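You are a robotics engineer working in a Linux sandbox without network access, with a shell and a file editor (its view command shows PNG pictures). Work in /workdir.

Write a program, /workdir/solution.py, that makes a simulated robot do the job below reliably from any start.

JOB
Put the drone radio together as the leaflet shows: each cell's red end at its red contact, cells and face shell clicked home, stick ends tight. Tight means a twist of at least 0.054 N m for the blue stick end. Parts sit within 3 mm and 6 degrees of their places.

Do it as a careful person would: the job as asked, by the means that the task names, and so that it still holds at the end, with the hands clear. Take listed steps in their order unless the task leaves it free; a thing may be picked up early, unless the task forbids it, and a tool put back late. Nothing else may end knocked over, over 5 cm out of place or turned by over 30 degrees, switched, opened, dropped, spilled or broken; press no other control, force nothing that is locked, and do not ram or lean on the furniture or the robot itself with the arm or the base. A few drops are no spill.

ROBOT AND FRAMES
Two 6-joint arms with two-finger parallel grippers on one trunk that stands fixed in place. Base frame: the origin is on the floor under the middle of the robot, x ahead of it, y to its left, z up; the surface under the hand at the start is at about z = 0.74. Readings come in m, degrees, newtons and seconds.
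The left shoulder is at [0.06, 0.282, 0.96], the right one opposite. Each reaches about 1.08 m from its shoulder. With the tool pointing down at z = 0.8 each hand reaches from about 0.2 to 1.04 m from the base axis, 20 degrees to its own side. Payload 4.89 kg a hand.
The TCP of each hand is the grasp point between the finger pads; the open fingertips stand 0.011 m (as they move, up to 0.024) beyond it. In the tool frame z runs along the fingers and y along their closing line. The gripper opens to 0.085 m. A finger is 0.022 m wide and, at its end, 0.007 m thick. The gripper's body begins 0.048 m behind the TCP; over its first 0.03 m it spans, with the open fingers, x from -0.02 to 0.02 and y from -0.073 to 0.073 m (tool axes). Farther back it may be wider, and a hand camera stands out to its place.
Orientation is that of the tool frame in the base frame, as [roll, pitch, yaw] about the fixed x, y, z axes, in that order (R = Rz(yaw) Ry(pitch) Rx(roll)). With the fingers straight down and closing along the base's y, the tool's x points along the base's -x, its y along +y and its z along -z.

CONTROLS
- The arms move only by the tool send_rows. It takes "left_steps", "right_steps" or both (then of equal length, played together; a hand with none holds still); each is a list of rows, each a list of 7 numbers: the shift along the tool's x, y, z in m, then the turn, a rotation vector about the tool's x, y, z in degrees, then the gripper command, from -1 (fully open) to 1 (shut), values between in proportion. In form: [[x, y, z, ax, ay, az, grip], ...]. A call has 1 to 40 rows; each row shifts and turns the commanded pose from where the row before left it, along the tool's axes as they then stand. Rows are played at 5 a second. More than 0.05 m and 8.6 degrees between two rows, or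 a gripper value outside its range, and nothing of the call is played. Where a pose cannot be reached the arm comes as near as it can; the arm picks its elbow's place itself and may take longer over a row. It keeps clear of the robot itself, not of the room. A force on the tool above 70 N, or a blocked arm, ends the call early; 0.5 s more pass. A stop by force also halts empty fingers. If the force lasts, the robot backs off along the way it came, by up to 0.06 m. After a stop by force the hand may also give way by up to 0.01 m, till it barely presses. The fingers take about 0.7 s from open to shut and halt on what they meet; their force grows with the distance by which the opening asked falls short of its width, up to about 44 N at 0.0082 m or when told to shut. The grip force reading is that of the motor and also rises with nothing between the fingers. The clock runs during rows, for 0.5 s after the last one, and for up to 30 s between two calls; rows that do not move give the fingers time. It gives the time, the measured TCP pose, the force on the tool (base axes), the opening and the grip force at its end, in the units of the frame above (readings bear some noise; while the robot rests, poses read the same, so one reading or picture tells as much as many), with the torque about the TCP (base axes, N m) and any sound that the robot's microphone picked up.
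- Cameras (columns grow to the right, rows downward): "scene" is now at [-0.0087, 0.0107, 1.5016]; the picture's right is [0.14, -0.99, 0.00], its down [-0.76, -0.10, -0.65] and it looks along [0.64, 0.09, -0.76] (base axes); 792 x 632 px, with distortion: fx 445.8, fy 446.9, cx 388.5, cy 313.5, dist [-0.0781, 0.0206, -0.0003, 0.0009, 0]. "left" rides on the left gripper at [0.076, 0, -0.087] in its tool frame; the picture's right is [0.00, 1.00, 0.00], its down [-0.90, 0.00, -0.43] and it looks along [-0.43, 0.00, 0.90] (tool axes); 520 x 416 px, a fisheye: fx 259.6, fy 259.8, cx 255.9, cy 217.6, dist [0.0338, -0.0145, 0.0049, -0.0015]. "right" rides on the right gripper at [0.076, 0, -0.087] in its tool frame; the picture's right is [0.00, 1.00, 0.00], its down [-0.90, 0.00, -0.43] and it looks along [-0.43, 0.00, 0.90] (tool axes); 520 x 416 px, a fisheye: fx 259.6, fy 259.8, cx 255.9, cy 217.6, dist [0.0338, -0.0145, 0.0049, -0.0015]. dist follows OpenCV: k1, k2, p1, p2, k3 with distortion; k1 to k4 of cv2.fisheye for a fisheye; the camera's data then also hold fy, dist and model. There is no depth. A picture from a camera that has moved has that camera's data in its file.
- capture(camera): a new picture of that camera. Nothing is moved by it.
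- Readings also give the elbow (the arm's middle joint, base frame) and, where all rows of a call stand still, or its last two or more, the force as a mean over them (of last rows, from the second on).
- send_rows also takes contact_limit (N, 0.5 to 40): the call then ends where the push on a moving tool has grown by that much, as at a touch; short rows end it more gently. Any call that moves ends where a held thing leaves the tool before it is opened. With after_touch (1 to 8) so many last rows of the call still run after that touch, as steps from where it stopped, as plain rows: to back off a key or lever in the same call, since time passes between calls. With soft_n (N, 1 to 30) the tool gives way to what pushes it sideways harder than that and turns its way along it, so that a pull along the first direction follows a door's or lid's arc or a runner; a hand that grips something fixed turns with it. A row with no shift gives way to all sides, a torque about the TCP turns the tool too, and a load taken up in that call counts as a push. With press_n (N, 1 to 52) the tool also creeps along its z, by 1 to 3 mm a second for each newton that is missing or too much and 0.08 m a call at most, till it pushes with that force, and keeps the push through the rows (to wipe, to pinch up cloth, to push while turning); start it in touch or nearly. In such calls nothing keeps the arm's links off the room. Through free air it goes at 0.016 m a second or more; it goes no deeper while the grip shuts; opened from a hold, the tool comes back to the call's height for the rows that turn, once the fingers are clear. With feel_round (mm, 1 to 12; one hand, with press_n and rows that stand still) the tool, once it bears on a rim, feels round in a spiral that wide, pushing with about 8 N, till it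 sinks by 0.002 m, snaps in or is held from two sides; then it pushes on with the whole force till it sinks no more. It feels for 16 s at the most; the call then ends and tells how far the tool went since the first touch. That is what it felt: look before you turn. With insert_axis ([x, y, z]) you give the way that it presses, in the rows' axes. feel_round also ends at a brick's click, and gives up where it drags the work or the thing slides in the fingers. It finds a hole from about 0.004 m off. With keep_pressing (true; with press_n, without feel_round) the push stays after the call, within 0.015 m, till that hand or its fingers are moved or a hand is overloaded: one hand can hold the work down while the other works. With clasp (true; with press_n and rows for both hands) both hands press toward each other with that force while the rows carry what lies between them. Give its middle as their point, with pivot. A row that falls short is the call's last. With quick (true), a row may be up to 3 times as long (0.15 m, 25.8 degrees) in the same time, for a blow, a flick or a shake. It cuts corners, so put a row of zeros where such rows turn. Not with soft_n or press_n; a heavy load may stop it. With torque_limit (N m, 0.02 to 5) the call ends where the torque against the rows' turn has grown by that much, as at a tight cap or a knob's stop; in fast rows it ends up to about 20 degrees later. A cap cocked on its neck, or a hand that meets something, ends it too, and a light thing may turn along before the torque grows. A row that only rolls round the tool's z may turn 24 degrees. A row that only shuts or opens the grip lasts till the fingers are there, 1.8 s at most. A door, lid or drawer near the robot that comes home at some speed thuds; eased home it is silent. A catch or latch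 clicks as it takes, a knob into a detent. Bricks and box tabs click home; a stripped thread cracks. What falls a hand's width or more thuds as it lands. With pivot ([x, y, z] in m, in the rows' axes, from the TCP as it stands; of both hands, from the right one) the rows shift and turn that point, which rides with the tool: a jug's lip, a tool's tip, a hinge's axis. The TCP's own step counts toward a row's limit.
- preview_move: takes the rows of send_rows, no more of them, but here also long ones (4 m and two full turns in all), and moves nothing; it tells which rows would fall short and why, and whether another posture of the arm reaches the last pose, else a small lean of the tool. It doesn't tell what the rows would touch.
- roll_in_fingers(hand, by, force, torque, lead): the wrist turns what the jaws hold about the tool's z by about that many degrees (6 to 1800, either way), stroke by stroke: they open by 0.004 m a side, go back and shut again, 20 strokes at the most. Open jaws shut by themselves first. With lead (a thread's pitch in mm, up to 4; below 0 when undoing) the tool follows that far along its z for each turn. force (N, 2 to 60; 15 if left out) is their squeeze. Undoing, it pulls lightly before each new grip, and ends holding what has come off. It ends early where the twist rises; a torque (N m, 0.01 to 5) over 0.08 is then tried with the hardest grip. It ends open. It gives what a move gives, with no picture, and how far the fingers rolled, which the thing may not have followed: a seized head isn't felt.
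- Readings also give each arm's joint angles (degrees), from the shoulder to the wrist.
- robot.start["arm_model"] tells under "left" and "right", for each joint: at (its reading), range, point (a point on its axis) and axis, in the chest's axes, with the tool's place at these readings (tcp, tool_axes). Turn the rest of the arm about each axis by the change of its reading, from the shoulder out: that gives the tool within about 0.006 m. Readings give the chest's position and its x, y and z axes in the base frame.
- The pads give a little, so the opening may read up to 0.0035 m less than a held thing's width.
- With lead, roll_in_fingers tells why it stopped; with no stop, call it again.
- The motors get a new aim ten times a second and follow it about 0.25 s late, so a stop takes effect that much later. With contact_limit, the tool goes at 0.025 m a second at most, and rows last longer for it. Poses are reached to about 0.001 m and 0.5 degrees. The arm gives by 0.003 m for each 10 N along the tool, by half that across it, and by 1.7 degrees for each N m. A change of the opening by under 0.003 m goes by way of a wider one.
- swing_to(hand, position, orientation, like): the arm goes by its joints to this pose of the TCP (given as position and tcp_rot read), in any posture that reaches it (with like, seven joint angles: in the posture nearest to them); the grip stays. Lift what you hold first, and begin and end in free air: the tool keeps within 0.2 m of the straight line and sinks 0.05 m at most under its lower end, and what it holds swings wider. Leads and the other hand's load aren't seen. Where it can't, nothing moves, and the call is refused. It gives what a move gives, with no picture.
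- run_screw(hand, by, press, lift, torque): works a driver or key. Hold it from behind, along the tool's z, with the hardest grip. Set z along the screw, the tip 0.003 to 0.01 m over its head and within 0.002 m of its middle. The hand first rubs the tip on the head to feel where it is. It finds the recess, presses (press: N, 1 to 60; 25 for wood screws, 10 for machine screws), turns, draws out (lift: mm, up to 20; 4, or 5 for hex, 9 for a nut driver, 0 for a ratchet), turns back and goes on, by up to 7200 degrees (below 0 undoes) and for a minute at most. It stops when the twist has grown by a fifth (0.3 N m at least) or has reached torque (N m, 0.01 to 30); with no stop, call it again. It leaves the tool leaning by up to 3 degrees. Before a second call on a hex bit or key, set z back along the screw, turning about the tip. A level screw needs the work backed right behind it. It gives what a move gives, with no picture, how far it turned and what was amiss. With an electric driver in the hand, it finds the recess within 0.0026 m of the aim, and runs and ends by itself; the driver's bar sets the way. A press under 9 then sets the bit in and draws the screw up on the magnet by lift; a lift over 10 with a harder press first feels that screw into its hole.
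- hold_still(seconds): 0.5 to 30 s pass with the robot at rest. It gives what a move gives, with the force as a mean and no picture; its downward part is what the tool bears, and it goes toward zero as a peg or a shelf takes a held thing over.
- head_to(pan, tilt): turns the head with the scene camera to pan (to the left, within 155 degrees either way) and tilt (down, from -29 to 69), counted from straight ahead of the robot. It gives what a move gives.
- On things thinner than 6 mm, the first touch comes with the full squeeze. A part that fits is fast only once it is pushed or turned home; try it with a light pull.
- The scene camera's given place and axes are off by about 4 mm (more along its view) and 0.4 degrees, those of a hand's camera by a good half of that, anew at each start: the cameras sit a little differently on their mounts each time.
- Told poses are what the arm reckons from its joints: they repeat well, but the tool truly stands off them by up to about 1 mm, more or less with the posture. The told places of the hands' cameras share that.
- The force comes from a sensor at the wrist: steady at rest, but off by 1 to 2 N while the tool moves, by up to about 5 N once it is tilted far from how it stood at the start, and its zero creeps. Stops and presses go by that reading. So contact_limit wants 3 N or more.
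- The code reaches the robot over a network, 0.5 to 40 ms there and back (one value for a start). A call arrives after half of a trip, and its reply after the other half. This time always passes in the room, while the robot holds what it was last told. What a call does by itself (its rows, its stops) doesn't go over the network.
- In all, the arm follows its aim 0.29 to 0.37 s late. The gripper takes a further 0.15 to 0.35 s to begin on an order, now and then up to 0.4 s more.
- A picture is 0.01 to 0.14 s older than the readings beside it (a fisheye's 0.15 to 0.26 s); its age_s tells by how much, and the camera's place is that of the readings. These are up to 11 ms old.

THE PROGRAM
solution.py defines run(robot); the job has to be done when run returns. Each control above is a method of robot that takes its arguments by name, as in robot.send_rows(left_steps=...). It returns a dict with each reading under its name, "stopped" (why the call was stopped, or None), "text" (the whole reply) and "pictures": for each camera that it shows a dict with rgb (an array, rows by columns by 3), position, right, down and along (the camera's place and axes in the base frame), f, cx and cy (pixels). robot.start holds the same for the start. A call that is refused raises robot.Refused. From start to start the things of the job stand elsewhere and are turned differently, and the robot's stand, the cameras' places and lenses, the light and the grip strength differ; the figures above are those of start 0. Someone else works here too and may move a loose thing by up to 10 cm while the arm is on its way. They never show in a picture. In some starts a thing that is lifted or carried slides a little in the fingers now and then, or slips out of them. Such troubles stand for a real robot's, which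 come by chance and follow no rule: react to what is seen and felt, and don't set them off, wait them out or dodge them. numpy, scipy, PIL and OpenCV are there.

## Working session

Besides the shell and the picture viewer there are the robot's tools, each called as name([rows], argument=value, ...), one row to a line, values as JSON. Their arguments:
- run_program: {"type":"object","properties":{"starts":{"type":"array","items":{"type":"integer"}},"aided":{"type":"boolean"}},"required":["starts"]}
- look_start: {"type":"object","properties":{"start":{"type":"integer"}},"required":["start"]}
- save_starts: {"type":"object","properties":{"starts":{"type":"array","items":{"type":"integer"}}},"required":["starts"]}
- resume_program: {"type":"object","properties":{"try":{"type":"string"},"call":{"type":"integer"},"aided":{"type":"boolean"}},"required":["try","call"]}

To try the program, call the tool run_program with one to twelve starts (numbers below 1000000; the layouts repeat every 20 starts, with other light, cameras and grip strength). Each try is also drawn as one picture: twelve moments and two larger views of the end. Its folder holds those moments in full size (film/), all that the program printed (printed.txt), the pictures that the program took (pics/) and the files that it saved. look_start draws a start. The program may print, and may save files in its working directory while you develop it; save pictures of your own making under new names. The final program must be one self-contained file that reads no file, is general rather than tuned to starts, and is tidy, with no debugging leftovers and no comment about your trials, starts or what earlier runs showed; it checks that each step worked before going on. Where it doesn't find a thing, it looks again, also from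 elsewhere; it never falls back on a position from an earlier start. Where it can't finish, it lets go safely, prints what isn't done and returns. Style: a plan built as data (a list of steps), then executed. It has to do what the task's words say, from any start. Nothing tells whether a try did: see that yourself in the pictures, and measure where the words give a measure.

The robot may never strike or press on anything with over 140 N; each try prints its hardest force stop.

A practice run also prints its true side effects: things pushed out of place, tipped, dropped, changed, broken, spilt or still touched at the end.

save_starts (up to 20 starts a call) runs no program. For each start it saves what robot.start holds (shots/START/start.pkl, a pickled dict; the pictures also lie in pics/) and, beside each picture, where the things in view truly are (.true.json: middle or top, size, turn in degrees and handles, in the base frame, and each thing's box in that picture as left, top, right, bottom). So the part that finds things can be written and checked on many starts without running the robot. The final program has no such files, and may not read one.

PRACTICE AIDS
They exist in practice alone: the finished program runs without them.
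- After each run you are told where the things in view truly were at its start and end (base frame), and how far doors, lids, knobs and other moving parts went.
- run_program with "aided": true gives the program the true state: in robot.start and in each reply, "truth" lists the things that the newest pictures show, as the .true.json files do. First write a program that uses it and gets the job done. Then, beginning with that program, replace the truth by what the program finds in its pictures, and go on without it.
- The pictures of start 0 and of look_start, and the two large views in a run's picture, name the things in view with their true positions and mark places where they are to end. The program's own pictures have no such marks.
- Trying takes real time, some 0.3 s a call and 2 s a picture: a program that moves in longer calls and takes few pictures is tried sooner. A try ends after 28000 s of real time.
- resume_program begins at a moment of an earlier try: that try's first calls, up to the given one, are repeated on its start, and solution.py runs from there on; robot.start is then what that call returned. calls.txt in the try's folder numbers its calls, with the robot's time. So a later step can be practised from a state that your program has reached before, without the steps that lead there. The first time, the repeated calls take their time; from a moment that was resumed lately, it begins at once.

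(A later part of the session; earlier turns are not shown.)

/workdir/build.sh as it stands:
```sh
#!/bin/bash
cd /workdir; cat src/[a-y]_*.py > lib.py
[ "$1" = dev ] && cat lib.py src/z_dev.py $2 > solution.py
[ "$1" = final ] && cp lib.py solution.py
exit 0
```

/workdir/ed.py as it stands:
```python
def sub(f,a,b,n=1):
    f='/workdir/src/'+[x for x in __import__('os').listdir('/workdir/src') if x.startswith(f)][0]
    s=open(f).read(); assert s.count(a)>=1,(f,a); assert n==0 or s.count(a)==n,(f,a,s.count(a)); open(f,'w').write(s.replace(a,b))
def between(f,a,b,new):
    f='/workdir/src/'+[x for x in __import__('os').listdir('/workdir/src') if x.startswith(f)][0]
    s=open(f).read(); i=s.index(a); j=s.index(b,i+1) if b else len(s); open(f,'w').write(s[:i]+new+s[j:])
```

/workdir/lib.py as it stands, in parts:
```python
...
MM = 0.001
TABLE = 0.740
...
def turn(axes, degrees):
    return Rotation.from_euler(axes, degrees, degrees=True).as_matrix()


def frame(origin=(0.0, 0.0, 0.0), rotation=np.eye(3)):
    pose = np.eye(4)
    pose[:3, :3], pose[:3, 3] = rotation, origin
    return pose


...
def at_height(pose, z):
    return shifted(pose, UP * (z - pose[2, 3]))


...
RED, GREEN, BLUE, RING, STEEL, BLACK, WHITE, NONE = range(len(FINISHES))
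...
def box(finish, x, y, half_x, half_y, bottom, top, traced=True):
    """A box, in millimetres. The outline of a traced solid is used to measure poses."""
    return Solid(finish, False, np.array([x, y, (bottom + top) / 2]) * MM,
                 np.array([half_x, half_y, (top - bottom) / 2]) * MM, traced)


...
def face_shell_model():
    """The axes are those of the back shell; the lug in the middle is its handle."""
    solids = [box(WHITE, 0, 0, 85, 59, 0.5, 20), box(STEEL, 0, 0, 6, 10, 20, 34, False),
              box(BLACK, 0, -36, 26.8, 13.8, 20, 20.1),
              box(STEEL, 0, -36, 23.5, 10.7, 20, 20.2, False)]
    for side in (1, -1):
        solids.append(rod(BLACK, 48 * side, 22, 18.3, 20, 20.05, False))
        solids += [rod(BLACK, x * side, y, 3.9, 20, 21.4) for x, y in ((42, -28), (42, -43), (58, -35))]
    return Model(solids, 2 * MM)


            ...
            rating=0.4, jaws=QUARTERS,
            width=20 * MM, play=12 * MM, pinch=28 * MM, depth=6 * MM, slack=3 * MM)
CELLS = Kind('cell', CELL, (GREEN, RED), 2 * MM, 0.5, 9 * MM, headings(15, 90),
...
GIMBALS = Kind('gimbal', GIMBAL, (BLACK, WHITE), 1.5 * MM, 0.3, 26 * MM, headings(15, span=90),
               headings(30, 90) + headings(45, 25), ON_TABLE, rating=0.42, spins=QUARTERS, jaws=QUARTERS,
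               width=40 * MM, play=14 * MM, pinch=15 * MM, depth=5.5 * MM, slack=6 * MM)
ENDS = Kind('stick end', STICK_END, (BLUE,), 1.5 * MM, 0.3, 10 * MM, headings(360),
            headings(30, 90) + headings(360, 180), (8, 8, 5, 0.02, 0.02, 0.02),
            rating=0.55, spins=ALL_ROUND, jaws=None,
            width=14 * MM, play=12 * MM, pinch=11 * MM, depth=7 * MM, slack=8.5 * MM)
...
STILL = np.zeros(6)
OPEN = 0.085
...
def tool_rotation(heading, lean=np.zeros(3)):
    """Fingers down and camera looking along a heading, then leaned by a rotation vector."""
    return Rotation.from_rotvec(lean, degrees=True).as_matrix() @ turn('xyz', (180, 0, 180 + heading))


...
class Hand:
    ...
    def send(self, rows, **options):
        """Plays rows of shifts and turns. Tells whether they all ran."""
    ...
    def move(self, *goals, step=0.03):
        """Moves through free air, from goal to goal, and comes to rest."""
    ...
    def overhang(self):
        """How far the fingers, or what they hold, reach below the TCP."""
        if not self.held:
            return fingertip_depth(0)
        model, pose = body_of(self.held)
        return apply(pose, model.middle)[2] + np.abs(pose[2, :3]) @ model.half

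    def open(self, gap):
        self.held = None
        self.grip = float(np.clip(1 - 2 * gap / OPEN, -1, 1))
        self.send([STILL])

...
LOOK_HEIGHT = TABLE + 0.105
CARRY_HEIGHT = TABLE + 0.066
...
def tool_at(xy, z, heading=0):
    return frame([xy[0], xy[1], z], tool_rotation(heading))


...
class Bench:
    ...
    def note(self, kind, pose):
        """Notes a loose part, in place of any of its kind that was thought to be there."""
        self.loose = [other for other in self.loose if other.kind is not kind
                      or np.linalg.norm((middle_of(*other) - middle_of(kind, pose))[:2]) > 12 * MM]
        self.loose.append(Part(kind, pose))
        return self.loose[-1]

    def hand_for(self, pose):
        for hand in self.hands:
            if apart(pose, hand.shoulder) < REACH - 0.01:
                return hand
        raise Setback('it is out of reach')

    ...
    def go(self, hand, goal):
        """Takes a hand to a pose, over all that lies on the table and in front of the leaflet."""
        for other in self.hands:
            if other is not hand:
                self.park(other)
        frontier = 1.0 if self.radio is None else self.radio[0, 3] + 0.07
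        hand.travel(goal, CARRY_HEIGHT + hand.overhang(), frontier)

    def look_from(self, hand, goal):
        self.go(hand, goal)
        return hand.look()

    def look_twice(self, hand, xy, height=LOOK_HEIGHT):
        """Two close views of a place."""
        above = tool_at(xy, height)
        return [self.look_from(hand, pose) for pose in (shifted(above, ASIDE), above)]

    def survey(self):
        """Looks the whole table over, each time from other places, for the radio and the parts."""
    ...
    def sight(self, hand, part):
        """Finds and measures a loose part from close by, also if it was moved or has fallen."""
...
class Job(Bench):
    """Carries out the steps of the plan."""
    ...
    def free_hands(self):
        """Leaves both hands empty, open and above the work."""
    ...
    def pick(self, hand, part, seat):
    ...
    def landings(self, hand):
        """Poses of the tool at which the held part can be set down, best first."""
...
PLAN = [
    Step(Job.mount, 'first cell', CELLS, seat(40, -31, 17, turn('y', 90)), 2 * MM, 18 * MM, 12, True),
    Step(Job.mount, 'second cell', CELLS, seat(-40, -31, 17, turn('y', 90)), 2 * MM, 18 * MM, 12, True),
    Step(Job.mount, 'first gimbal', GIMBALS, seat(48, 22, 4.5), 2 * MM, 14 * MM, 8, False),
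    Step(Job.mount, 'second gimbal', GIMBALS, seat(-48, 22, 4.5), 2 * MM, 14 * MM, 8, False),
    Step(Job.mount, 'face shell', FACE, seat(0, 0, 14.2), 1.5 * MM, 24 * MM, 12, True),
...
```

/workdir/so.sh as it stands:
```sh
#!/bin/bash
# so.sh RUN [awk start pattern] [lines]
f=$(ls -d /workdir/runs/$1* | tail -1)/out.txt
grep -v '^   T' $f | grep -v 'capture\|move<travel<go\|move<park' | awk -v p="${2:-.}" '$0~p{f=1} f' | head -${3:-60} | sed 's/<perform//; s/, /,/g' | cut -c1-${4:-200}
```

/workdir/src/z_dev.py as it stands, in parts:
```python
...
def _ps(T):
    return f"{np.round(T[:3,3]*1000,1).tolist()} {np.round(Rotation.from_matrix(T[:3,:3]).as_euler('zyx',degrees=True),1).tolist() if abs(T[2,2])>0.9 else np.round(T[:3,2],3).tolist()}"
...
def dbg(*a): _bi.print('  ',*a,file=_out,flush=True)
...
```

run_program(starts=[125,126,127,128,129,130,131,132], aided=true)

```text
start 125: the program ran to its end; ended at 538 s after 284 calls; force stops 0; side effects: none; picture: runs/022_start125/film.png
truly, at the start (base frame, m): radio back shell middle [0.624, 0.055, 0.751], turned -117.0 degrees; stick gimbal middle [0.694, -0.179, 0.762], turned -12.0 degrees; stick gimbal middle [0.476, -0.161, 0.762], turned 177.0 degrees; lithium cell middle [0.412, 0.26, 0.749], turned 176.0 degrees; lithium cell middle [0.466, -0.059, 0.749], turned -57.0 degrees; radio face shell middle [0.578, 0.359, 0.757], turned 101.0 degrees; blue stick end middle [0.589, -0.154, 0.759], turned 63.0 degrees; blue stick end middle [0.674, -0.125, 0.749], turned 30.0 degrees; cell rest middle [0.435, 0.08, 0.749], turned -90.0 degrees; wiring chart middle [0.89, -0.5, 0.923], turned -90.0 degrees; yellow plug middle [0.575, -0.33, 0.746], turned 180.0 degrees; red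 plug middle [0.52, -0.272, 0.746], turned 180.0 degrees; radio leaflet middle [0.865, 0.072, 0.873], turned -85.0 degrees; blue plug middle [0.465, -0.317, 0.746], turned 180.0 degrees; peg block middle [0.554, -0.148, 0.747], turned -83.0 degrees; green plug middle [0.41, -0.28, 0.746], turned 180.0 degrees
truly, at the end (base frame, m): radio back shell middle [0.623, 0.056, 0.751], turned -117.0 degrees; stick gimbal middle [0.612, 0.008, 0.766], turned -27.0 degrees; stick gimbal middle [0.656, 0.093, 0.766], turned 152.0 degrees; lithium cell middle [0.605, 0.11, 0.757], turned -117.0 degrees; lithium cell middle [0.568, 0.039, 0.757], turned -117.0 degrees; radio face shell middle [0.575, 0.358, 0.757], turned 101.0 degrees; blue stick end middle [0.589, -0.154, 0.759], turned 63.0 degrees; blue stick end middle [0.674, -0.125, 0.749], turned 30.0 degrees; purple spacer middle [0.488, 0.511, 0.763], turned -90.0 degrees; brass thumb nut middle [0.488, 0.559, 0.753], turned -90.0 degrees; purple spacer middle [0.538, 0.511, 0.763], turned -90.0 degrees; brass thumb nut middle [0.538, 0.559, 0.753], turned -90.0 degrees; orange motor arm middle [0.483, 0.674, 0.757], turned -90.0 degrees; purple spacer middle [0.588, 0.511, 0.763], turned -90.0 degrees; brass thumb nut middle [0.588, 0.559, 0.753], turned -90.0 degrees; silver motor arm middle [0.548, 0.674, 0.757], turned -90.0 degrees

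start 126: the program ran to its end; ended at 655 s after 263 calls; force stops 0; side effects: none; picture: runs/022_start126/film.png
truly, at the start (base frame, m): radio back shell middle [0.729, 0.092, 0.751], turned 8.0 degrees; stick gimbal middle [0.547, -0.089, 0.762], turned -13.0 degrees; stick gimbal middle [0.759, -0.032, 0.762], turned -179.0 degrees; lithium cell middle [0.561, 0.2, 0.749], turned -48.0 degrees; lithium cell middle [0.548, -0.008, 0.757], turned -90.0 degrees; radio face shell middle [0.748, 0.368, 0.757], turned 76.0 degrees; blue stick end middle [0.647, -0.058, 0.749], turned -101.0 degrees; blue stick end middle [0.617, -0.136, 0.749], turned -79.0 degrees; red plug middle [0.67, -0.272, 0.746], turned 180.0 degrees; green plug middle [0.56, -0.28, 0.746], turned 180.0 degrees; blue plug middle [0.615, -0.317, 0.746], turned 180.0 degrees; yellow plug middle [0.725, -0.33, 0.746], turned 180.0 degrees; peg block middle [0.72, -0.135, 0.747], turned -90.0 degrees; cell rest middle [0.547, 0.044, 0.749], turned -90.0 degrees; purple spacer middle [0.638, 0.511, 0.763], turned -90.0 degrees
truly, at the end (base frame, m): radio back shell middle [0.731, 0.09, 0.751], turned 8.0 degrees; stick gimbal middle [0.682, 0.095, 0.766], turned 7.0 degrees; stick gimbal middle [0.777, 0.108, 0.766], turned -173.0 degrees; radio face shell middle [0.733, 0.08, 0.771], turned 8.0 degrees; blue stick end middle [0.777, 0.108, 0.79], turned -106.0 degrees; blue stick end middle [0.682, 0.095, 0.79], turned -82.0 degrees; purple spacer middle [0.638, 0.511, 0.763], turned -90.0 degrees; brass thumb nut middle [0.638, 0.559, 0.753], turned -90.0 degrees; orange motor arm middle [0.633, 0.674, 0.757], turned -90.0 degrees

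start 127: the program ran to its end; ended at 549 s after 284 calls; force stops 0; side effects: none; picture: runs/022_start127/film.png
truly, at the start (base frame, m): radio back shell middle [0.579, 0.168, 0.751], turned -94.0 degrees; stick gimbal middle [0.425, -0.01, 0.762], turned -31.0 degrees; stick gimbal middle [0.42, -0.157, 0.762], turned 13.0 degrees; lithium cell middle [0.423, 0.291, 0.749], turned -89.0 degrees; lithium cell middle [0.414, 0.066, 0.751], turned -177.0 degrees; radio face shell middle [0.599, 0.419, 0.757], turned 79.0 degrees; blue stick end middle [0.537, 0.051, 0.749], turned -145.0 degrees; blue stick end middle [0.538, -0.045, 0.749], turned 34.0 degrees; purple spacer middle [0.638, 0.561, 0.763], turned -90.0 degrees; purple spacer middle [0.588, 0.561, 0.763], turned -90.0 degrees; red plug middle [0.52, -0.222, 0.746], turned 180.0 degrees; purple spacer middle [0.538, 0.561, 0.763], turned -90.0 degrees; peg block middle [0.57, -0.085, 0.747], turned -90.0 degrees; red antenna middle [0.688, 0.609, 0.777], turned -90.0 degrees; yellow plug middle [0.575, -0.28, 0.746], turned 180.0 degrees; blue plug middle [0.465, -0.267, 0.746], turned 180.0 degrees
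truly, at the end (base frame, m): radio back shell middle [0.577, 0.168, 0.751], turned -94.0 degrees; stick gimbal middle [0.585, 0.12, 0.766], turned -4.0 degrees; stick gimbal middle [0.592, 0.216, 0.766], turned -4.0 degrees; lithium cell middle [0.539, 0.211, 0.757], turned -94.0 degrees; lithium cell middle [0.533, 0.131, 0.757], turned -94.0 degrees; radio face shell middle [0.6, 0.418, 0.757], turned 79.0 degrees; blue stick end middle [0.537, 0.051, 0.749], turned -145.0 degrees; blue stick end middle [0.538, -0.045, 0.749], turned 34.0 degrees; purple spacer middle [0.488, 0.561, 0.763], turned -90.0 degrees; brass thumb nut middle [0.488, 0.609, 0.753], turned -90.0 degrees; purple spacer middle [0.538, 0.561, 0.763], turned -90.0 degrees; brass thumb nut middle [0.538, 0.609, 0.753], turned -90.0 degrees; orange motor arm middle [0.483, 0.724, 0.757], turned -90.0 degrees; purple spacer middle [0.588, 0.561, 0.763], turned -90.0 degrees; brass thumb nut middle [0.588, 0.609, 0.753], turned -90.0 degrees; peg board middle [0.588, 0.585, 0.747], turned -90.0 degrees

start 128: the program ran to its end; ended at 692 s after 277 calls; force stops 0; side effects: none; picture: runs/022_start128/film.png
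truly, at the start (base frame, m): radio back shell middle [0.612, 0.104, 0.751], turned -85.0 degrees; stick gimbal middle [0.612, -0.203, 0.762], turned -30.0 degrees; stick gimbal middle [0.506, -0.195, 0.762], turned -74.0 degrees; lithium cell middle [0.455, 0.085, 0.757], turned 72.0 degrees; lithium cell middle [0.46, -0.038, 0.749], turned 79.0 degrees; radio face shell middle [0.542, 0.372, 0.757], turned -122.0 degrees; blue stick end middle [0.641, -0.055, 0.749], turned -178.0 degrees; blue stick end middle [0.584, -0.088, 0.749], turned 169.0 degrees; cell rest middle [0.439, 0.036, 0.749], turned -108.0 degrees; yellow plug middle [0.575, -0.33, 0.746], turned 180.0 degrees; peg block middle [0.57, -0.135, 0.747], turned -90.0 degrees; red plug middle [0.52, -0.272, 0.746], turned 180.0 degrees; radio leaflet middle [0.843, 0.081, 0.873], turned -102.0 degrees; blue plug middle [0.465, -0.317, 0.746], turned 180.0 degrees; wiring chart middle [0.89, -0.5, 0.923], turned -90.0 degrees; green plug middle [0.41, -0.28, 0.746], turned 180.0 degrees
truly, at the end (base frame, m): radio back shell middle [0.612, 0.1, 0.751], turned -87.0 degrees; stick gimbal middle [0.626, 0.053, 0.766], turned 2.0 degrees; stick gimbal middle [0.621, 0.149, 0.766], turned -89.0 degrees; radio face shell middle [0.601, 0.1, 0.771], turned -87.0 degrees; blue stick end middle [0.626, 0.053, 0.79], turned -169.0 degrees; blue stick end middle [0.621, 0.149, 0.79], turned 174.0 degrees; purple spacer middle [0.488, 0.511, 0.763], turned -90.0 degrees; brass thumb nut middle [0.488, 0.559, 0.753], turned -90.0 degrees; purple spacer middle [0.538, 0.511, 0.763], turned -90.0 degrees; brass thumb nut middle [0.538, 0.559, 0.753], turned -90.0 degrees; orange motor arm middle [0.483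, 0.674, 0.757], turned -90.0 degrees; purple spacer middle [0.588, 0.511, 0.763], turned -90.0 degrees; brass thumb nut middle [0.588, 0.559, 0.753], turned -90.0 degrees; silver motor arm middle [0.548, 0.674, 0.757], turned -90.0 degrees; blue plug middle [0.465, -0.317, 0.746], turned 180.0 degrees; peg board middle [0.588, 0.535, 0.747], turned -90.0 degrees

start 129: the program ran to its end; ended at 688 s after 263 calls; force stops 0; side effects: none; picture: runs/022_start129/film.png
truly, at the start (base frame, m): radio back shell middle [0.617, 0.132, 0.751], turned -101.0 degrees; stick gimbal middle [0.623, -0.135, 0.762], turned -160.0 degrees; stick gimbal middle [0.721, -0.018, 0.762], turned 99.0 degrees; lithium cell middle [0.449, 0.224, 0.751], turned 41.0 degrees; lithium cell middle [0.467, -0.001, 0.749], turned -151.0 degrees; radio face shell middle [0.601, 0.395, 0.757], turned 123.0 degrees; blue stick end middle [0.629, 0.005, 0.749], turned 174.0 degrees; blue stick end middle [0.668, -0.076, 0.749], turned 21.0 degrees; red plug middle [0.57, -0.172, 0.746], turned 180.0 degrees; cell rest middle [0.485, 0.18, 0.749], turned -90.0 degrees; blue plug middle [0.515, -0.217, 0.746], turned 180.0 degrees; green plug middle [0.46, -0.18, 0.746], turned 180.0 degrees; yellow plug middle [0.625, -0.23, 0.746], turned 180.0 degrees; peg block middle [0.62, -0.035, 0.747], turned -90.0 degrees; radio leaflet middle [0.907, 0.104, 0.873], turned -90.0 degrees; purple spacer middle [0.638, 0.611, 0.763], turned -90.0 degrees
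truly, at the end (base frame, m): radio back shell middle [0.617, 0.134, 0.751], turned -102.0 degrees; stick gimbal middle [0.639, 0.178, 0.766], turned 166.0 degrees; stick gimbal middle [0.618, 0.084, 0.766], turned 76.0 degrees; radio face shell middle [0.607, 0.136, 0.771], turned -102.0 degrees; blue stick end middle [0.618, 0.084, 0.79], turned -176.0 degrees; blue stick end middle [0.639, 0.178, 0.79], turned 25.0 degrees; purple spacer middle [0.538, 0.611, 0.763], turned -90.0 degrees; brass thumb nut middle [0.538, 0.659, 0.753], turned -90.0 degrees; purple spacer middle [0.588, 0.611, 0.763], turned -90.0 degrees; brass thumb nut middle [0.588, 0.659, 0.753], turned -90.0 degrees; purple spacer middle [0.638, 0.611, 0.763], turned -90.0 degrees; orange motor arm middle [0.533, 0.774, 0.757], turned -90.0 degrees

start 130: the program ran to its end; ended at 338 s after 180 calls; force stops 0; side effects: none; picture: runs/022_start130/film.png
truly, at the start (base frame, m): radio back shell middle [0.667, 0.069, 0.751], turned -90.0 degrees; stick gimbal middle [0.676, -0.079, 0.762], turned -18.0 degrees; stick gimbal middle [0.429, 0.095, 0.762], turned -23.0 degrees; lithium cell middle [0.543, 0.074, 0.752], turned 18.0 degrees; lithium cell middle [0.441, -0.007, 0.749], turned -75.0 degrees; radio face shell middle [0.532, 0.279, 0.757], turned -151.0 degrees; blue stick end middle [0.51, -0.124, 0.749], turned 41.0 degrees; blue stick end middle [0.664, -0.239, 0.749], turned 149.0 degrees; yellow plug middle [0.625, -0.33, 0.746], turned -180.0 degrees; red plug middle [0.57, -0.272, 0.746], turned -180.0 degrees; blue plug middle [0.515, -0.317, 0.746], turned -180.0 degrees; peg block middle [0.62, -0.135, 0.747], turned -90.0 degrees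; green plug middle [0.46, -0.28, 0.746], turned -180.0 degrees; purple spacer middle [0.538, 0.511, 0.763], turned -90.0 degrees; purple spacer middle [0.588, 0.511, 0.763], turned -90.0 degrees; purple spacer middle [0.638, 0.511, 0.763], turned -90.0 degrees
truly, at the end (base frame, m): radio back shell middle [0.667, 0.069, 0.751], turned -90.0 degrees; stick gimbal middle [0.676, -0.079, 0.762], turned -18.0 degrees; stick gimbal middle [0.429, 0.095, 0.762], turned -23.0 degrees; lithium cell middle [0.528, 0.188, 0.749], turned 10.0 degrees; lithium cell middle [0.441, -0.007, 0.749], turned -75.0 degrees; radio face shell middle [0.531, 0.279, 0.757], turned -151.0 degrees; blue stick end middle [0.51, -0.124, 0.749], turned 41.0 degrees; blue stick end middle [0.664, -0.239, 0.749], turned 149.0 degrees; purple spacer middle [0.538, 0.511, 0.763], turned -90.0 degrees; brass thumb nut middle [0.538, 0.559, 0.753], turned -90.0 degrees; purple spacer middle [0.588, 0.511, 0.763], turned -90.0 degrees; orange motor arm middle [0.533, 0.674, 0.757], turned -90.0 degrees; brass thumb nut middle [0.588, 0.559, 0.753], turned -90.0 degrees; blue plug middle [0.515, -0.317, 0.746], turned -180.0 degrees; green plug middle [0.46, -0.28, 0.746], turned -180.0 degrees; purple spacer middle [0.638, 0.511, 0.763], turned -90.0 degrees

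start 131: the program ran to its end; ended at 699 s after 270 calls; force stops 0; side effects: none; picture: runs/022_start131/film.png
truly, at the start (base frame, m): radio back shell middle [0.722, 0.121, 0.751], turned 8.0 degrees; stick gimbal middle [0.57, -0.138, 0.762], turned -85.0 degrees; stick gimbal middle [0.694, -0.16, 0.762], turned -153.0 degrees; lithium cell middle [0.536, 0.292, 0.749], turned -71.0 degrees; lithium cell middle [0.583, 0.181, 0.749], turned 86.0 degrees; radio face shell middle [0.71, 0.364, 0.757], turned 115.0 degrees; blue stick end middle [0.723, -0.007, 0.749], turned -154.0 degrees; blue stick end middle [0.792, -0.027, 0.749], turned -88.0 degrees; green plug middle [0.51, -0.23, 0.746], turned 180.0 degrees; red plug middle [0.62, -0.222, 0.746], turned 180.0 degrees; peg block middle [0.67, -0.085, 0.747], turned -90.0 degrees; blue plug middle [0.565, -0.267, 0.746], turned 180.0 degrees; purple spacer middle [0.688, 0.561, 0.763], turned -90.0 degrees; purple spacer middle [0.738, 0.561, 0.763], turned -90.0 degrees; purple spacer middle [0.638, 0.561, 0.763], turned -90.0 degrees; purple spacer middle [0.588, 0.561, 0.763], turned -90.0 degrees
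truly, at the end (base frame, m): radio back shell middle [0.727, 0.117, 0.751], turned 9.0 degrees; stick gimbal middle [0.678, 0.121, 0.766], turned -82.0 degrees; stick gimbal middle [0.773, 0.136, 0.766], turned -172.0 degrees; radio face shell middle [0.729, 0.107, 0.771], turned 9.0 degrees; blue stick end middle [0.773, 0.136, 0.79], turned -157.0 degrees; blue stick end middle [0.678, 0.121, 0.79], turned -89.0 degrees; purple spacer middle [0.588, 0.561, 0.763], turned -90.0 degrees; brass thumb nut middle [0.588, 0.609, 0.753], turned -90.0 degrees; purple spacer middle [0.638, 0.561, 0.763], turned -90.0 degrees; orange motor arm middle [0.583, 0.724, 0.757], turned -90.0 degrees; brass thumb nut middle [0.638, 0.609, 0.753], turned -90.0 degrees

start 132: the program ran to its end; ended at 682 s after 264 calls; force stops 0; side effects: none; picture: runs/022_start132/film.png
truly, at the start (base frame, m): radio back shell middle [0.688, 0.125, 0.751], turned 72.0 degrees; stick gimbal middle [0.519, -0.011, 0.762], turned 122.0 degrees; stick gimbal middle [0.771, -0.072, 0.762], turned -138.0 degrees; lithium cell middle [0.553, 0.364, 0.749], turned -139.0 degrees; lithium cell middle [0.541, 0.115, 0.757], turned -89.0 degrees; radio face shell middle [0.707, 0.434, 0.757], turned 42.0 degrees; blue stick end middle [0.587, -0.046, 0.749], turned 122.0 degrees; blue stick end middle [0.729, -0.011, 0.749], turned -78.0 degrees; yellow plug middle [0.675, -0.23, 0.746], turned 180.0 degrees; red plug middle [0.62, -0.172, 0.746], turned 180.0 degrees; blue plug middle [0.565, -0.217, 0.746], turned 180.0 degrees; cell rest middle [0.539, 0.167, 0.749], turned -89.0 degrees; green plug middle [0.51, -0.18, 0.746], turned 180.0 degrees; peg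 block middle [0.67, -0.035, 0.747], turned -90.0 degrees; purple spacer middle [0.588, 0.611, 0.763], turned -90.0 degrees; purple spacer middle [0.638, 0.611, 0.763], turned -90.0 degrees
truly, at the end (base frame, m): radio back shell middle [0.686, 0.124, 0.751], turned 72.0 degrees; stick gimbal middle [0.69, 0.173, 0.766], turned 71.0 degrees; stick gimbal middle [0.66, 0.082, 0.766], turned 161.0 degrees; radio face shell middle [0.696, 0.121, 0.771], turned 72.0 degrees; blue stick end middle [0.66, 0.082, 0.79], turned 122.0 degrees; blue stick end middle [0.69, 0.173, 0.79], turned -77.0 degrees; purple spacer middle [0.588, 0.611, 0.763], turned -90.0 degrees; brass thumb nut middle [0.588, 0.659, 0.753], turned -90.0 degrees; purple spacer middle [0.638, 0.611, 0.763], turned -90.0 degrees
```

```bash
cd /workdir; for s in 125 126 127 128 129 130 131 132; do echo == $s; grep '!!!\|twists\|real time\|Error' runs/022_start$s/out.txt | cut -c1-150 | uniq -c | head -24; done
```

```text
== 125
     10    !!! mount the face shell: the fingers missed the face shell
      1    !!! Not done: mount the face shell, mount the first stick end, tighten the first stick end, mount the second stick end, tighten the second stick en
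      1    real time 573 cpu 78
== 126
      1    twists [0.    0.085 0.098] 
      1    twists [0.   0.04 0.08 0.08] 
      1    !!! The radio is together.
      1    real time 761 cpu 63
== 127
     10    !!! mount the face shell: the fingers missed the face shell
      1    !!! Not done: mount the face shell, mount the first stick end, tighten the first stick end, mount the second stick end, tighten the second stick en
      1    real time 602 cpu 81
== 128
      1    !!! mount the second cell: the cell slipped out of the fingers
      1    twists [0.    0.078 0.082] 
      1    twists [0.    0.068 0.068] 
      1    !!! The radio is together.
      1    real time 762 cpu 64
== 129
      1    twists [0.    0.075 0.088] 
      1    twists [0.    0.025 0.073 0.078] 
      1    !!! The radio is together.
      1    real time 739 cpu 60
== 130
      2    !!! mount the first cell: the fingers met something
      1    !!! mount the first cell: the cell has to be taken afresh
      1    !!! mount the first cell: the cell slipped out of the fingers
      6    !!! mount the first cell: the fingers met something
      1    !!! Not done: mount the first cell, mount the second cell, mount the first gimbal, mount the second gimbal, mount the face shell, mount the first s
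      1    real time 386 cpu 58
== 131
      1    twists [0.    0.062 0.077 0.082] 
      1    twists [0.    0.065 0.1   0.102] 
      1    !!! The radio is together.
      1    real time 766 cpu 61
== 132
      1    !!! mount the second cell: it is not home
      1    twists [0.    0.07  0.085] 
      1    twists [0.   0.08 0.1 ] 
      1    !!! The radio is together.
      1    real time 782 cpu 67
```

```bash
cd /workdir; ./so.sh 022_start125 '>>> second gimbal' 9 210; ./so.sh 022_start127 '>>> second gimbal' 8 210;  ./so.sh 022_start130 'sight cell 2' 80 190
```

```text
   >>> second gimbal 0.89 [ 0.5 -0.3  0.8] 0.2
   sight face shell 2  0.78 [578,359,757] 
   fit rate face 1 [577.5,358.5,740.0] [101.6,-0.0,-0.0] d [-0.1,-0.1,0.0] 0.0deg q1.00
#124 t248 open<pick<mount [1] l p[578.0,358.4,851.8] r[179.9,0.2,101.7] F[0.2,-0.27,0.0] Tz0.0 g31.9/0 
#125 t249 move<pick<mount [5] l p[576.9,359.4,835.7] r[-179.7,-0.3,101.2] F[0.53,-0.33,-0.19] Tz0.01 g31.9/0 
#126 t252 feel<pick<mount [12,4] l p[576.6,359.4,785.6] r[-179.7,-0.3,101.2] F[0.52,-0.49,0.31] Tz0.02 g31.9/0 
#127 t254 open<shut<pick [1] l p[576.5,359.4,785.7] r[-179.7,-0.4,101.2] F[0.45,-0.45,0.57] Tz0.03 g22.1/33 
   !!! mount the face shell: the fingers missed the face shell
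#128 t255 open<let_go<free_hands [1] l p[576.5,359.4,785.7] r[-179.7,-0.3,101.2] F[0.51,-0.39,0.25] Tz0.02 g30.0/0 
   >>> second gimbal 0.91 [ 0.  -0.8  1.3] 0.4
   sight face shell 2  0.81 [599,419,757]  ; 0.02 [537,484,757] 
   fit rate face 1 [599.3,418.2,740.0] [79.2,0.0,0.1] d [0.1,-0.3,0.0] 0.1deg q1.00
#124 t251 open<pick<mount [1] l p[598.7,418.2,851.3] r[179.9,-0.1,-100.7] F[-0.03,-0.66,-0.2] Tz0.01 g32.3/0 
#125 t253 move<pick<mount [5] l p[599.5,418.3,835.6] r[179.8,-0.1,-100.7] F[0.12,-0.55,0.1] Tz0.02 g32.3/0 
#126 t256 feel<pick<mount [13,4] l p[599.7,418.5,786.3] r[179.9,-0.1,-100.7] F[0.0,-0.68,0.32] Tz0.02 g32.3/0 
#127 t258 open<shut<pick [1] l p[599.6,418.5,786.4] r[179.9,-0.1,-100.7] F[0.04,-0.71,0.57] Tz0.04 g22.0/27 
   !!! mount the face shell: the fingers missed the face shell
   sight cell 2  0.85 [543,74,752] [0.95,0.31,-0.11] ; 0.07 [586,102,748] [-0.6,-0.8,-0.0] ; 0.03 [560,111,746] [0.6,-0.79,-0.11]
   fit rate cell 1 [543.0,73.7,751.6] [0.943,0.312,-0.111] d [-0.1,0.1,-0.0] 0.3deg q0.98
#32 t84 open<pick<mount [1] l p[551.7,76.6,832.8] r[179.9,-6.5,-162.0] F[0.03,0.38,-0.16] Tz0.01 g31.6/0 
#33 t86 move<pick<mount [5] l p[550.5,75.7,818.7] r[180.0,-6.5,-161.5] F[0.35,0.17,-0.04] Tz-0.01 g31.6/0 
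#34 t88 feel<pick<mount [12,4] l p[546.5,74.5,780.1] r[179.9,-6.5,-161.5] F[0.2,0.4,0.8] Tz0.01 g31.6/0 stopped in row 10 (left hand): TOUCH
#35 t90 move<pick<mount [5] l p[546.5,74.5,781.3] r[180.0,-6.5,-161.5] F[0.31,0.29,-0.23] Tz-0.01 g31.6/0 
   !!! mount the first cell: the fingers met something
#36 t91 open<let_go<free_hands [1] l p[546.5,74.5,781.3] r[180.0,-6.5,-161.5] F[0.3,0.3,-0.28] Tz0.0 g39.6/0 
#37 t93 move<let_go<free_hands [8] l p[549.4,75.8,844.9] r[180.0,-6.5,-161.5] F[0.2,0.26,-0.59] Tz0.01 g39.6/0 
#38 t95 open<let_go<free_hands [1] l p[549.4,75.8,845.0] r[180.0,-6.5,-161.5] F[0.33,0.2,-0.61] Tz0.0 g85.3/0 
   fit measure_radio back 2 [656.6,68.9,740.0] [-89.8,-0.0,0.0] d [-0.0,-0.0,0.0] 0.1deg q0.72
   fit rate cell 2 [629.8,26.0,758.1] [-0.092,-0.989,-0.112] d [4.0,-2.8,1.1] 8.4deg q0.13
   >>> first cell 0.03 [2.8 4.  1.1] 8.4
   sight cell 2  0.87 [544,74,751] [0.94,0.31,-0.1] ; 0.07 [590,99,750] [-0.73,-0.67,-0.12] ; 0.07 [586,60,745] [-0.54,0.84,-0.06]
   fit rate cell 1 [542.3,73.2,750.8] [0.944,0.314,-0.105] d [-1.2,-0.4,-0.0] 0.2deg q0.93
#49 t112 open<pick<mount [1] l p[551.9,76.6,832.4] r[179.8,5.9,18.4] F[-0.07,0.13,0.17] Tz0.01 g32.4/0 
#50 t114 move<pick<mount [5] l p[549.2,75.0,817.6] r[-180.0,6.4,18.4] F[0.02,0.13,-0.01] Tz0.0 g32.4/0 
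#51 t117 feel<pick<mount [13,4] l p[545.3,74.1,780.1] r[-180.0,6.4,18.4] F[-0.3,0.2,1.3] Tz0.01 g32.8/0 stopped in row 10 (left hand): TOUCH
#52 t118 move<pick<mount [5] l p[545.4,73.9,781.1] r[-180.0,6.4,18.4] F[0.15,0.82,-0.04] Tz0.0 g32.8/0 
   !!! mount the first cell: the fingers met something
#53 t119 open<let_go<free_hands [1] l p[545.4,73.9,781.1] r[-180.0,6.4,18.4] F[0.03,0.75,-0.08] Tz0.0 g40.8/0 
#54 t122 move<let_go<free_hands [8] l p[548.3,74.8,844.7] r[-180.0,6.4,18.4] F[-0.3,0.14,-0.01] Tz0.0 g40.8/0 
#55 t123 open<let_go<free_hands [1] l p[548.3,74.8,844.7] r[-180.0,6.4,18.4] F[-0.18,-0.06,-0.19] Tz-0.01 g85.3/0 
   fit measure_radio back 2 [656.9,68.8,740.0] [-89.9,-0.0,0.0] d [0.3,-0.1,0.0] 0.1deg q0.72
   fit rate cell 2 [628.8,26.3,757.7] [-0.05,-0.996,-0.074] d [2.8,-2.5,0.7] 5.2deg q0.13
   >>> first cell 0.03 [2.5 2.8 0.7] 5.2
   sight cell 2  0.85 [544,74,751] [0.94,0.31,-0.11] ; 0.11 [590,93,745] [-0.88,-0.45,0.17] ; 0.07 [586,61,746] [-0.59,0.81,-0.04]
   fit rate cell 1 [543.2,73.6,750.8] [0.943,0.312,-0.113] d [-0.2,0.0,-0.0] 0.3deg q0.94
#66 t141 open<pick<mount [1] l p[563.5,80.3,830.8] r[180.0,-6.4,-162.0] F[-0.34,0.21,-0.04] Tz0.0 g32.0/0 
#67 t143 move<pick<mount [5] l p[562.1,80.0,816.4] r[179.9,-6.9,-161.5] F[-0.01,0.37,0.07] Tz0.02 g32.0/0 
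#68 t146 feel<pick<mount [13,4] l p[556.2,78.2,766.4] r[-180.0,-6.9,-161.5] F[0.18,0.32,0.24] Tz0.02 g32.0/0 
#69 t147 open<shut<pick [1] l p[556.2,78.3,766.4] r[-180.0,-6.9,-161.5] F[0.09,0.27,0.26] Tz0.01 g17.6/23 
   !!! mount the first cell: the cell has to be taken afresh
   !!! mount the first cell: the cell slipped out of the fingers
#71 t153 open<let_go<free_hands [1] l p[540.6,144.0,831.6] r[180.0,-0.7,-179.8] F[0.31,0.14,-0.24] Tz0.01 g8.0/0 
#72 t155 move<let_go<free_hands [6] l p[540.6,144.1,861.4] r[180.0,-0.7,-179.8] F[0.04,0.35,-0.15] Tz-0.02 g8.0/0 
#73 t157 open<let_go<free_hands [1] l p[540.6,144.1,861.4] r[180.0,-0.7,-179.8] F[-0.02,0.36,-0.08] Tz-0.02 g84.8/0 
   fit measure_radio back 2 [657.0,68.9,740.0] [-89.8,-0.0,0.0] d [0.1,0.1,-0.0] 0.1deg q0.72
   fit rate cell 2 [630.8,25.9,758.7] [-0.124,-0.984,-0.126] d [4.6,-3.0,1.7] 10.4deg q0.16
   >>> first cell 0.04 [3.  4.6 1.7] 10.4
   sight cell 2  0.81 [528,187,749] [0.99,0.17,-0.02] ; 0.09 [556,217,745] [-0.06,-0.99,0.12] ; 0.05 [569,168,744] [-0.41,0.91,0.02]
   sight cell 2  0.75 [529,187,748] [0.99,0.17,-0.01] ; 0.09 [567,215,748] [-0.44,-0.9,0.08] ; 0.07 [568,168,746] [-0.46,0.89,0.01]
   fit rate cell 1 [528.5,187.6,748.5] [0.986,0.165,-0.015] d [0.1,0.6,-0.0] 0.1deg q0.91
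#88 t176 open<pick<mount [1] l p[530.0,187.2,830.9] r[179.9,-0.9,-170.5] F[0.14,0.28,0.28] Tz0.01 g32.4/0 
#89 t178 move<pick<mount [5] l p[530.0,188.1,815.4] r[179.9,-0.9,-170.5] F[0.49,0.18,0.48] Tz0.01 g32.4/0 
#90 t180 feel<pick<mount [13,4] l p[529.5,187.8,783.3] r[179.9,-0.9,-170.5] F[0.3,0.3,0.9] Tz0.01 g32.4/0 stopped in row 9 (left hand): TOUCH
#91 t182 move<pick<mount [5] l p[528.6,187.5,784.4] r[179.9,-0.9,-170.5] F[-0.09,0.06,-0.02] Tz0.01 g32.4/0 
   !!! mount the first cell: the fingers met something
#92 t183 open<let_go<free_hands [1] l p[528.7,187.6,784.4] r[-179.6,-0.9,-170.5] F[0.18,0.04,0.2] Tz-0.01 g40.4/0 
#93 t185 move<let_go<free_hands [8] l p[529.8,188.2,844.6] r[-179.6,-0.9,-170.5] F[-0.12,0.1,0.02] Tz-0.01 g40.4/0 
#94 t187 open<let_go<free_hands [1] l p[529.8,188.2,844.6] r[-179.6,-0.9,-170.5] F[-0.14,0.08,-0.03] Tz-0.02 g85.3/0 
   fit measure_radio back 2 [656.8,69.0,740.0] [-89.8,-0.0,0.0] d [-0.2,0.1,0.0] 0.1deg q0.72
   fit rate cell 2 [630.2,26.1,759.3] [-0.122,-0.985,-0.126] d [4.3,-2.8,2.3] 10.2deg q0.16
   >>> first cell 0.04 [2.8 4.3 2.3] 10.2
   sight cell 2  0.80 [528,188,749] [0.99,0.17,-0.03] ; 0.11 [564,217,745] [-0.31,-0.94,0.15] ; 0.06 [568,168,746] [-0.39,0.92,-0.02]
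   fit rate cell 1 [528.0,187.4,749.5] [0.986,0.165,-0.029] d [-0.0,-0.1,-0.0] 0.1deg q0.81
#105 t205 open<pick<mount [1] l p[529.9,188.0,831.3] r[179.7,1.7,9.8] F[0.36,0.55,0.42] Tz0.01 g32.0/0 
#106 t207 move<pick<mount [5] l p[530.2,188.0,816.9] r[-179.8,1.7,9.4] F[0.13,0.06,0.18] Tz0.0 g32.0/0 
#107 t209 feel<pick<mount [13,4] l p[529.1,187.8,783.2] r[-179.8,1.7,9.4] F[0.1,0.2,1.2] Tz0.0 g32.4/0 stopped in row 9 (left hand): TOUCH
#108 t210 move<pick<mount [5] l p[529.1,187.6,784.3] r[-179.8,1.7,9.4] F[-0.03,0.08,0.34] Tz-0.01 g32.0/0 
   !!! mount the first cell: the fingers met something
#109 t212 open<let_go<free_hands [1] l p[529.1,187.6,784.3] r[-179.8,1.7,9.4] F[0.1,0.2,0.39] Tz-0.01 g40.4/0 
#110 t214 move<let_go<free_hands [8] l p[530.0,187.9,845.4] r[-179.8,1.7,9.4] F[-0.24,0.08,-0.25] Tz-0.02 g40.0/0 
#111 t215 open<let_go<free_hands [1] l p[530.0,187.9,845.4] r[-179.8,1.7,9.4] F[0.08,0.13,-0.35] Tz-0.01 g85.3/0 
   fit measure_radio back 2 [656.8,68.9,740.0] [-89.8,-0.0,0.0] d [-0.0,-0.1,-0.0] 0.0deg q0.72
   fit rate cell 2 [629.1,26.1,758.1] [-0.082,-0.992,-0.101] d [3.2,-2.7,1.2] 7.6deg q0.17
   >>> first cell 0.04 [2.7 3.2 1.2] 7.6
   sight cell 2  0.77 [529,188,749] [0.99,0.17,-0.02] ; 0.09 [565,217,745] [-0.31,-0.95,0.1] ; 0.08 [578,195,747] [-0.99,-0.14,0.08]
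   fit rate cell 1 [528.2,187.4,748.6] [0.985,0.173,-0.019] d [-0.3,-0.1,-0.0] 0.2deg q0.90
#122 t234 open<pick<mount [1] l p[542.5,190.0,830.6] r[-179.8,-1.3,-170.3] F[-0.03,0.27,0.32] Tz0.01 g32.4/0 
#123 t236 move<pick<mount [5] l p[541.4,190.0,815.5] r[179.7,-1.2,-169.8] F[0.07,0.0,0.3] Tz-0.01 g32.4/0 
#124 t238 feel<pick<mount [13,4] l p[541.2,189.5,782.7] r[179.6,-1.3,-169.8] F[0.4,0.4,0.8] Tz-0.02 g32.4/0 stopped in row 9 (left hand): TOUCH
#125 t240 move<pick<mount [5] l p[541.2,189.6,784.0] r[179.7,-1.2,-169.8] F[0.08,-0.1,0.15] Tz-0.01 g32.4/0 
   !!! mount the first cell: the fingers met something
#126 t241 open<let_go<free_hands [1] l p[541.2,189.6,784.0] r[179.7,-1.2,-169.8] F[-0.02,-0.04,0.25] Tz0.0 g40.4/0 
#127 t243 move<let_go<free_hands [7] l p[541.3,189.8,845.1] r[179.7,-1.2,-169.8] F[0.18,-0.02,-0.31] Tz-0.02 g40.4/0 
#128 t244 open<let_go<free_hands [1] l p[541.3,189.8,845.0] r[179.7,-1.2,-169.8] F[0.17,-0.15,-0.21] Tz-0.01 g84.8/0 
   fit measure_radio back 2 [656.7,68.9,740.0] [-89.8,-0.0,0.0] d [-0.1,0.0,-0.0] 0.0deg q0.72
   fit rate cell 2 [630.5,25.9,758.8] [-0.128,-0.983,-0.132] d [4.7,-3.0,1.8] 10.7deg q0.17
   >>> first cell 0.04 [3.  4.6 1.8] 10.7
```

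View /workdir/runs/022_start130/film.png

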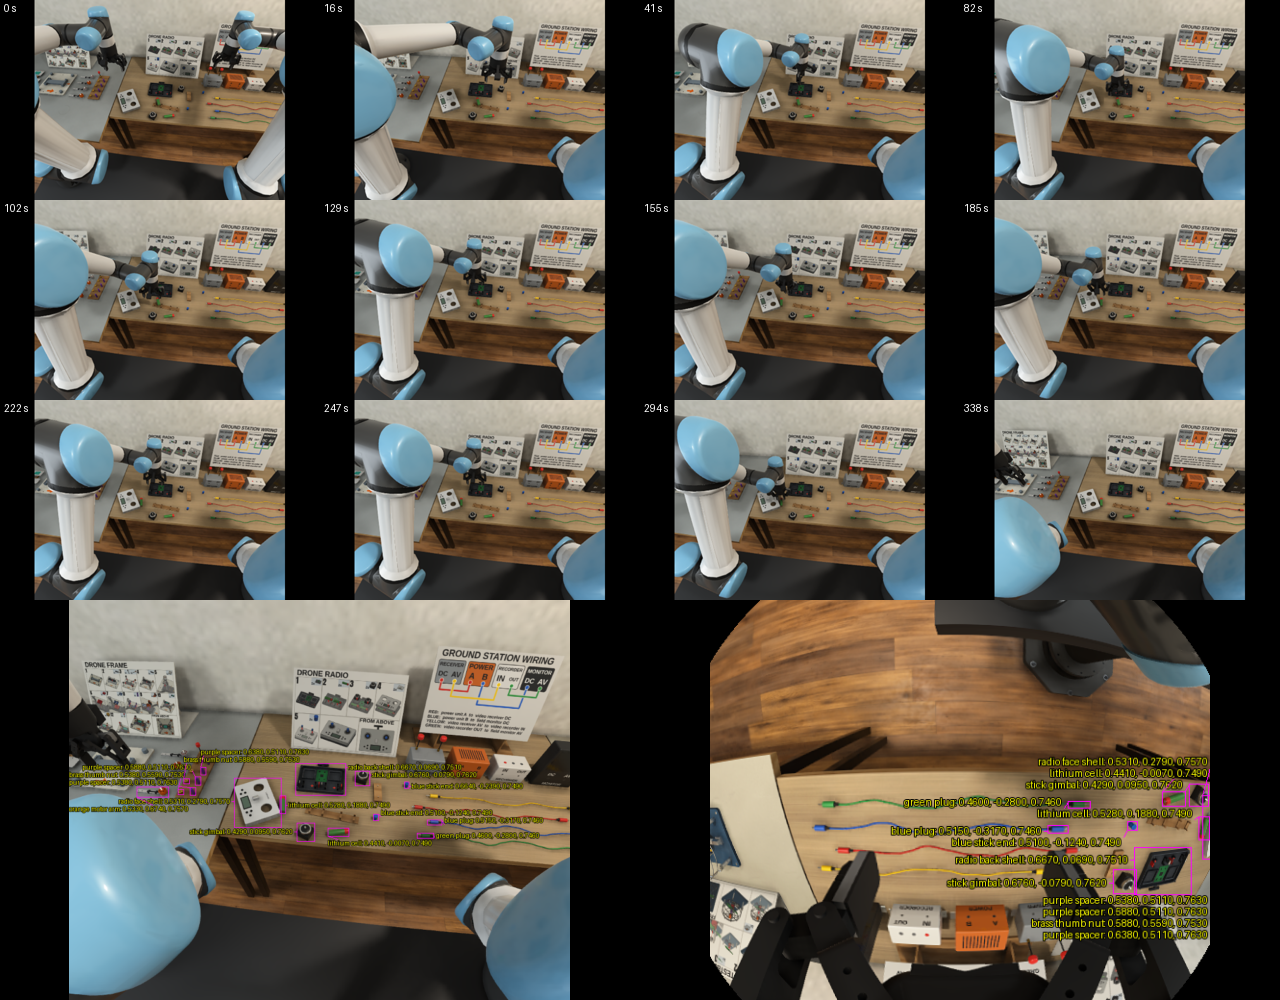

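```bash
cd /workdir; cat > /tmp/e1.py <<'EOF'
from ed import *
sub('b_', "box(STEEL, 0, 0, 6, 10, 20, 34, False)", "box(STEEL, 0, 0, 6, 11, 20, 34, False)")
sub('d_', "width=20 * MM, play=12 * MM,", "width=22 * MM, play=12 * MM,")
EOF
PYTHONPATH=. python /tmp/e1.py
cat > /tmp/x_drop.py <<'EOF'
def experiment(robot):
    job=Job(robot); job.survey(); hand=job.hands[0]
    rng=np.random.default_rng(int(job.radio[0,3]*1e5))
    for kind in (ENDS,GIMBALS):
        for part in [p for p in job.loose if p.kind is kind]:
            try:
                job.free_hands()
                if job.hand_for(part.pose) is not hand: continue
                step=[s for s in PLAN if s.kind is kind][0]
                job.pick(hand,job.sight(hand,part),job.radio@step.seat)
                tool=job.landings(hand)[0]
                lean=rng.choice([0,25,40]); h=rng.uniform(-60,60)
                goal=frame(tool[:3,3],tool_rotation(h)@turn('y',lean))
                job.go(hand,at_height(goal,CARRY_HEIGHT+hand.overhang()))
                pose=hand.pose@hand.held.pose
                dbg('DROP',kind.name,lean,_ps(pose))
                hand.open(OPEN)
                hand.send([STILL]*8)
                hand.move(tool_at(pose[:3,3],LOOK_HEIGHT+0.03))
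                r=robot.capture(camera='left')
                ts=[t for t in r['truth'] if kind.name in t['name']]
                t=min(ts,key=lambda t:np.linalg.norm(np.array(t['centre'][:2])-pose[:2,3]))
                dbg('LANDED',t)
                c=np.array(t['centre'])
                job.look_twice(hand,c)
                for hd in (-70,70): job.look_from(hand,tool_at(c,TABLE+0.075,hd))
                job.note(kind,frame([c[0],c[1],TABLE]))
            except Setback as e: dbg('!!!',e)
EOF
./build.sh dev /tmp/x_drop.py; cat lg.py dv.py
```

```text
from dv import *
import glob
def loadrun(n):
    d=glob.glob(f'/workdir/runs/{n}*')[-1]
    st,L=pickle.load(open(d+'/log.pkl','rb')); gap={'left':0.085,'right':0.085}; P={}
    for i,(name,k,r) in enumerate(L,1):
        for h in gap: gap[h]=r.get(h+'_finger_gap',gap[h])
        if name=='capture':
            p=dict(r['pictures'][k['camera']]); p['rgb']=cv2.imdecode(np.frombuffer(p['rgb'],np.uint8),1); P[i]=(p,gap.get(k['camera']),k['camera'],r.get('truth'))
    return L,P
def vw(e,cam):
    p,gap,side=e[:3]; v=View(p,cam,[Body(gripper_model(gap),camera_pose(p)@inverse(CAMERA_MOUNT))]); v.tool=camera_pose(p)@inverse(CAMERA_MOUNT); return v
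def sheet(ims,name,cols=2):
    from PIL import Image
    h=max(i.shape[0] for i in ims); w=max(i.shape[1] for i in ims); rows=-(-len(ims)//cols); S=np.zeros((rows*h,cols*w,3),np.uint8)
    for k,i in enumerate(ims): S[k//cols*h:k//cols*h+i.shape[0],k%cols*w:k%cols*w+i.shape[1]]=i
    Image.fromarray(S).save('/workdir/v/'+name+'.png')
I=np.eye(4)
def prep(n,guess,first=8):
    L,P=loadrun(n); ids=sorted(P); cam=Camera(); V={i:vw(P[i],cam) for i in ids if P[i][2]=='left'}
    R=frame((guess[0],guess[1],TABLE),turn('z',guess[2])); C=[V[i] for i in ids[first:first+4]]
    f=fit([(BACK_SHELL,I)],R,C,ON_TABLE,calibrate=cam,reaches=(9,9,7,5,4,3,2,2,2))
    return L,P,V,cam,f.pose
from lib import *
import pickle
from vz import show,gam
np.set_printoptions(precision=2,suppress=True,linewidth=200)
NOM=frame((0.0756,0,-0.0872),Rotation.from_matrix(np.column_stack([[0,1,0],[-0.9028,0,-0.430],[-0.430,0,0.9028]])).as_matrix())
def mkview(l,cam):
    p=l['pic']; bl=[]
    if l['cam']!='scene':
        bl=[Body(gripper_model(l['state'][l['cam']+'_finger_gap']),camera_pose(p)@inverse(NOM))]
    return View(p,cam,bl)
def draw(view,bodies,others=(),k=4,half=None,reach=2,g=0.7):
    e=trace(view,bodies,others,reach); uv=view.project(e.points)
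    c=np.round(view.project(apply(bodies[0].pose,bodies[0].model.middle))).astype(int)
    h=half or int(np.abs(uv-c).max()+6)
    im=np.clip(view.image,0,255).astype(np.uint8); im=cv2.copyMakeBorder(im,h,h,h,h,0)[c[1]:c[1]+2*h,c[0]:c[0]+2*h]
    im=gam(cv2.resize(im,None,fx=k,fy=k,interpolation=cv2.INTER_CUBIC),g)
    m=misses(view,e)
    for p,w,d in zip(uv,e.weights,m):
        q=np.round((p-c+h+0.5)*k-0.5).astype(int); cv2.circle(im,tuple(map(int,q)),1,(255,255,0) if w>0.5 and abs(d)<0.5 else (255,0,255) if w>0.5 else (0,255,255),-1)
    return im
def ps(T):
    return f"{np.round(T[:3,3]*1000,2)} {np.round(Rotation.from_matrix(T[:3,:3]).as_euler('xyz',degrees=True),2)}"
```

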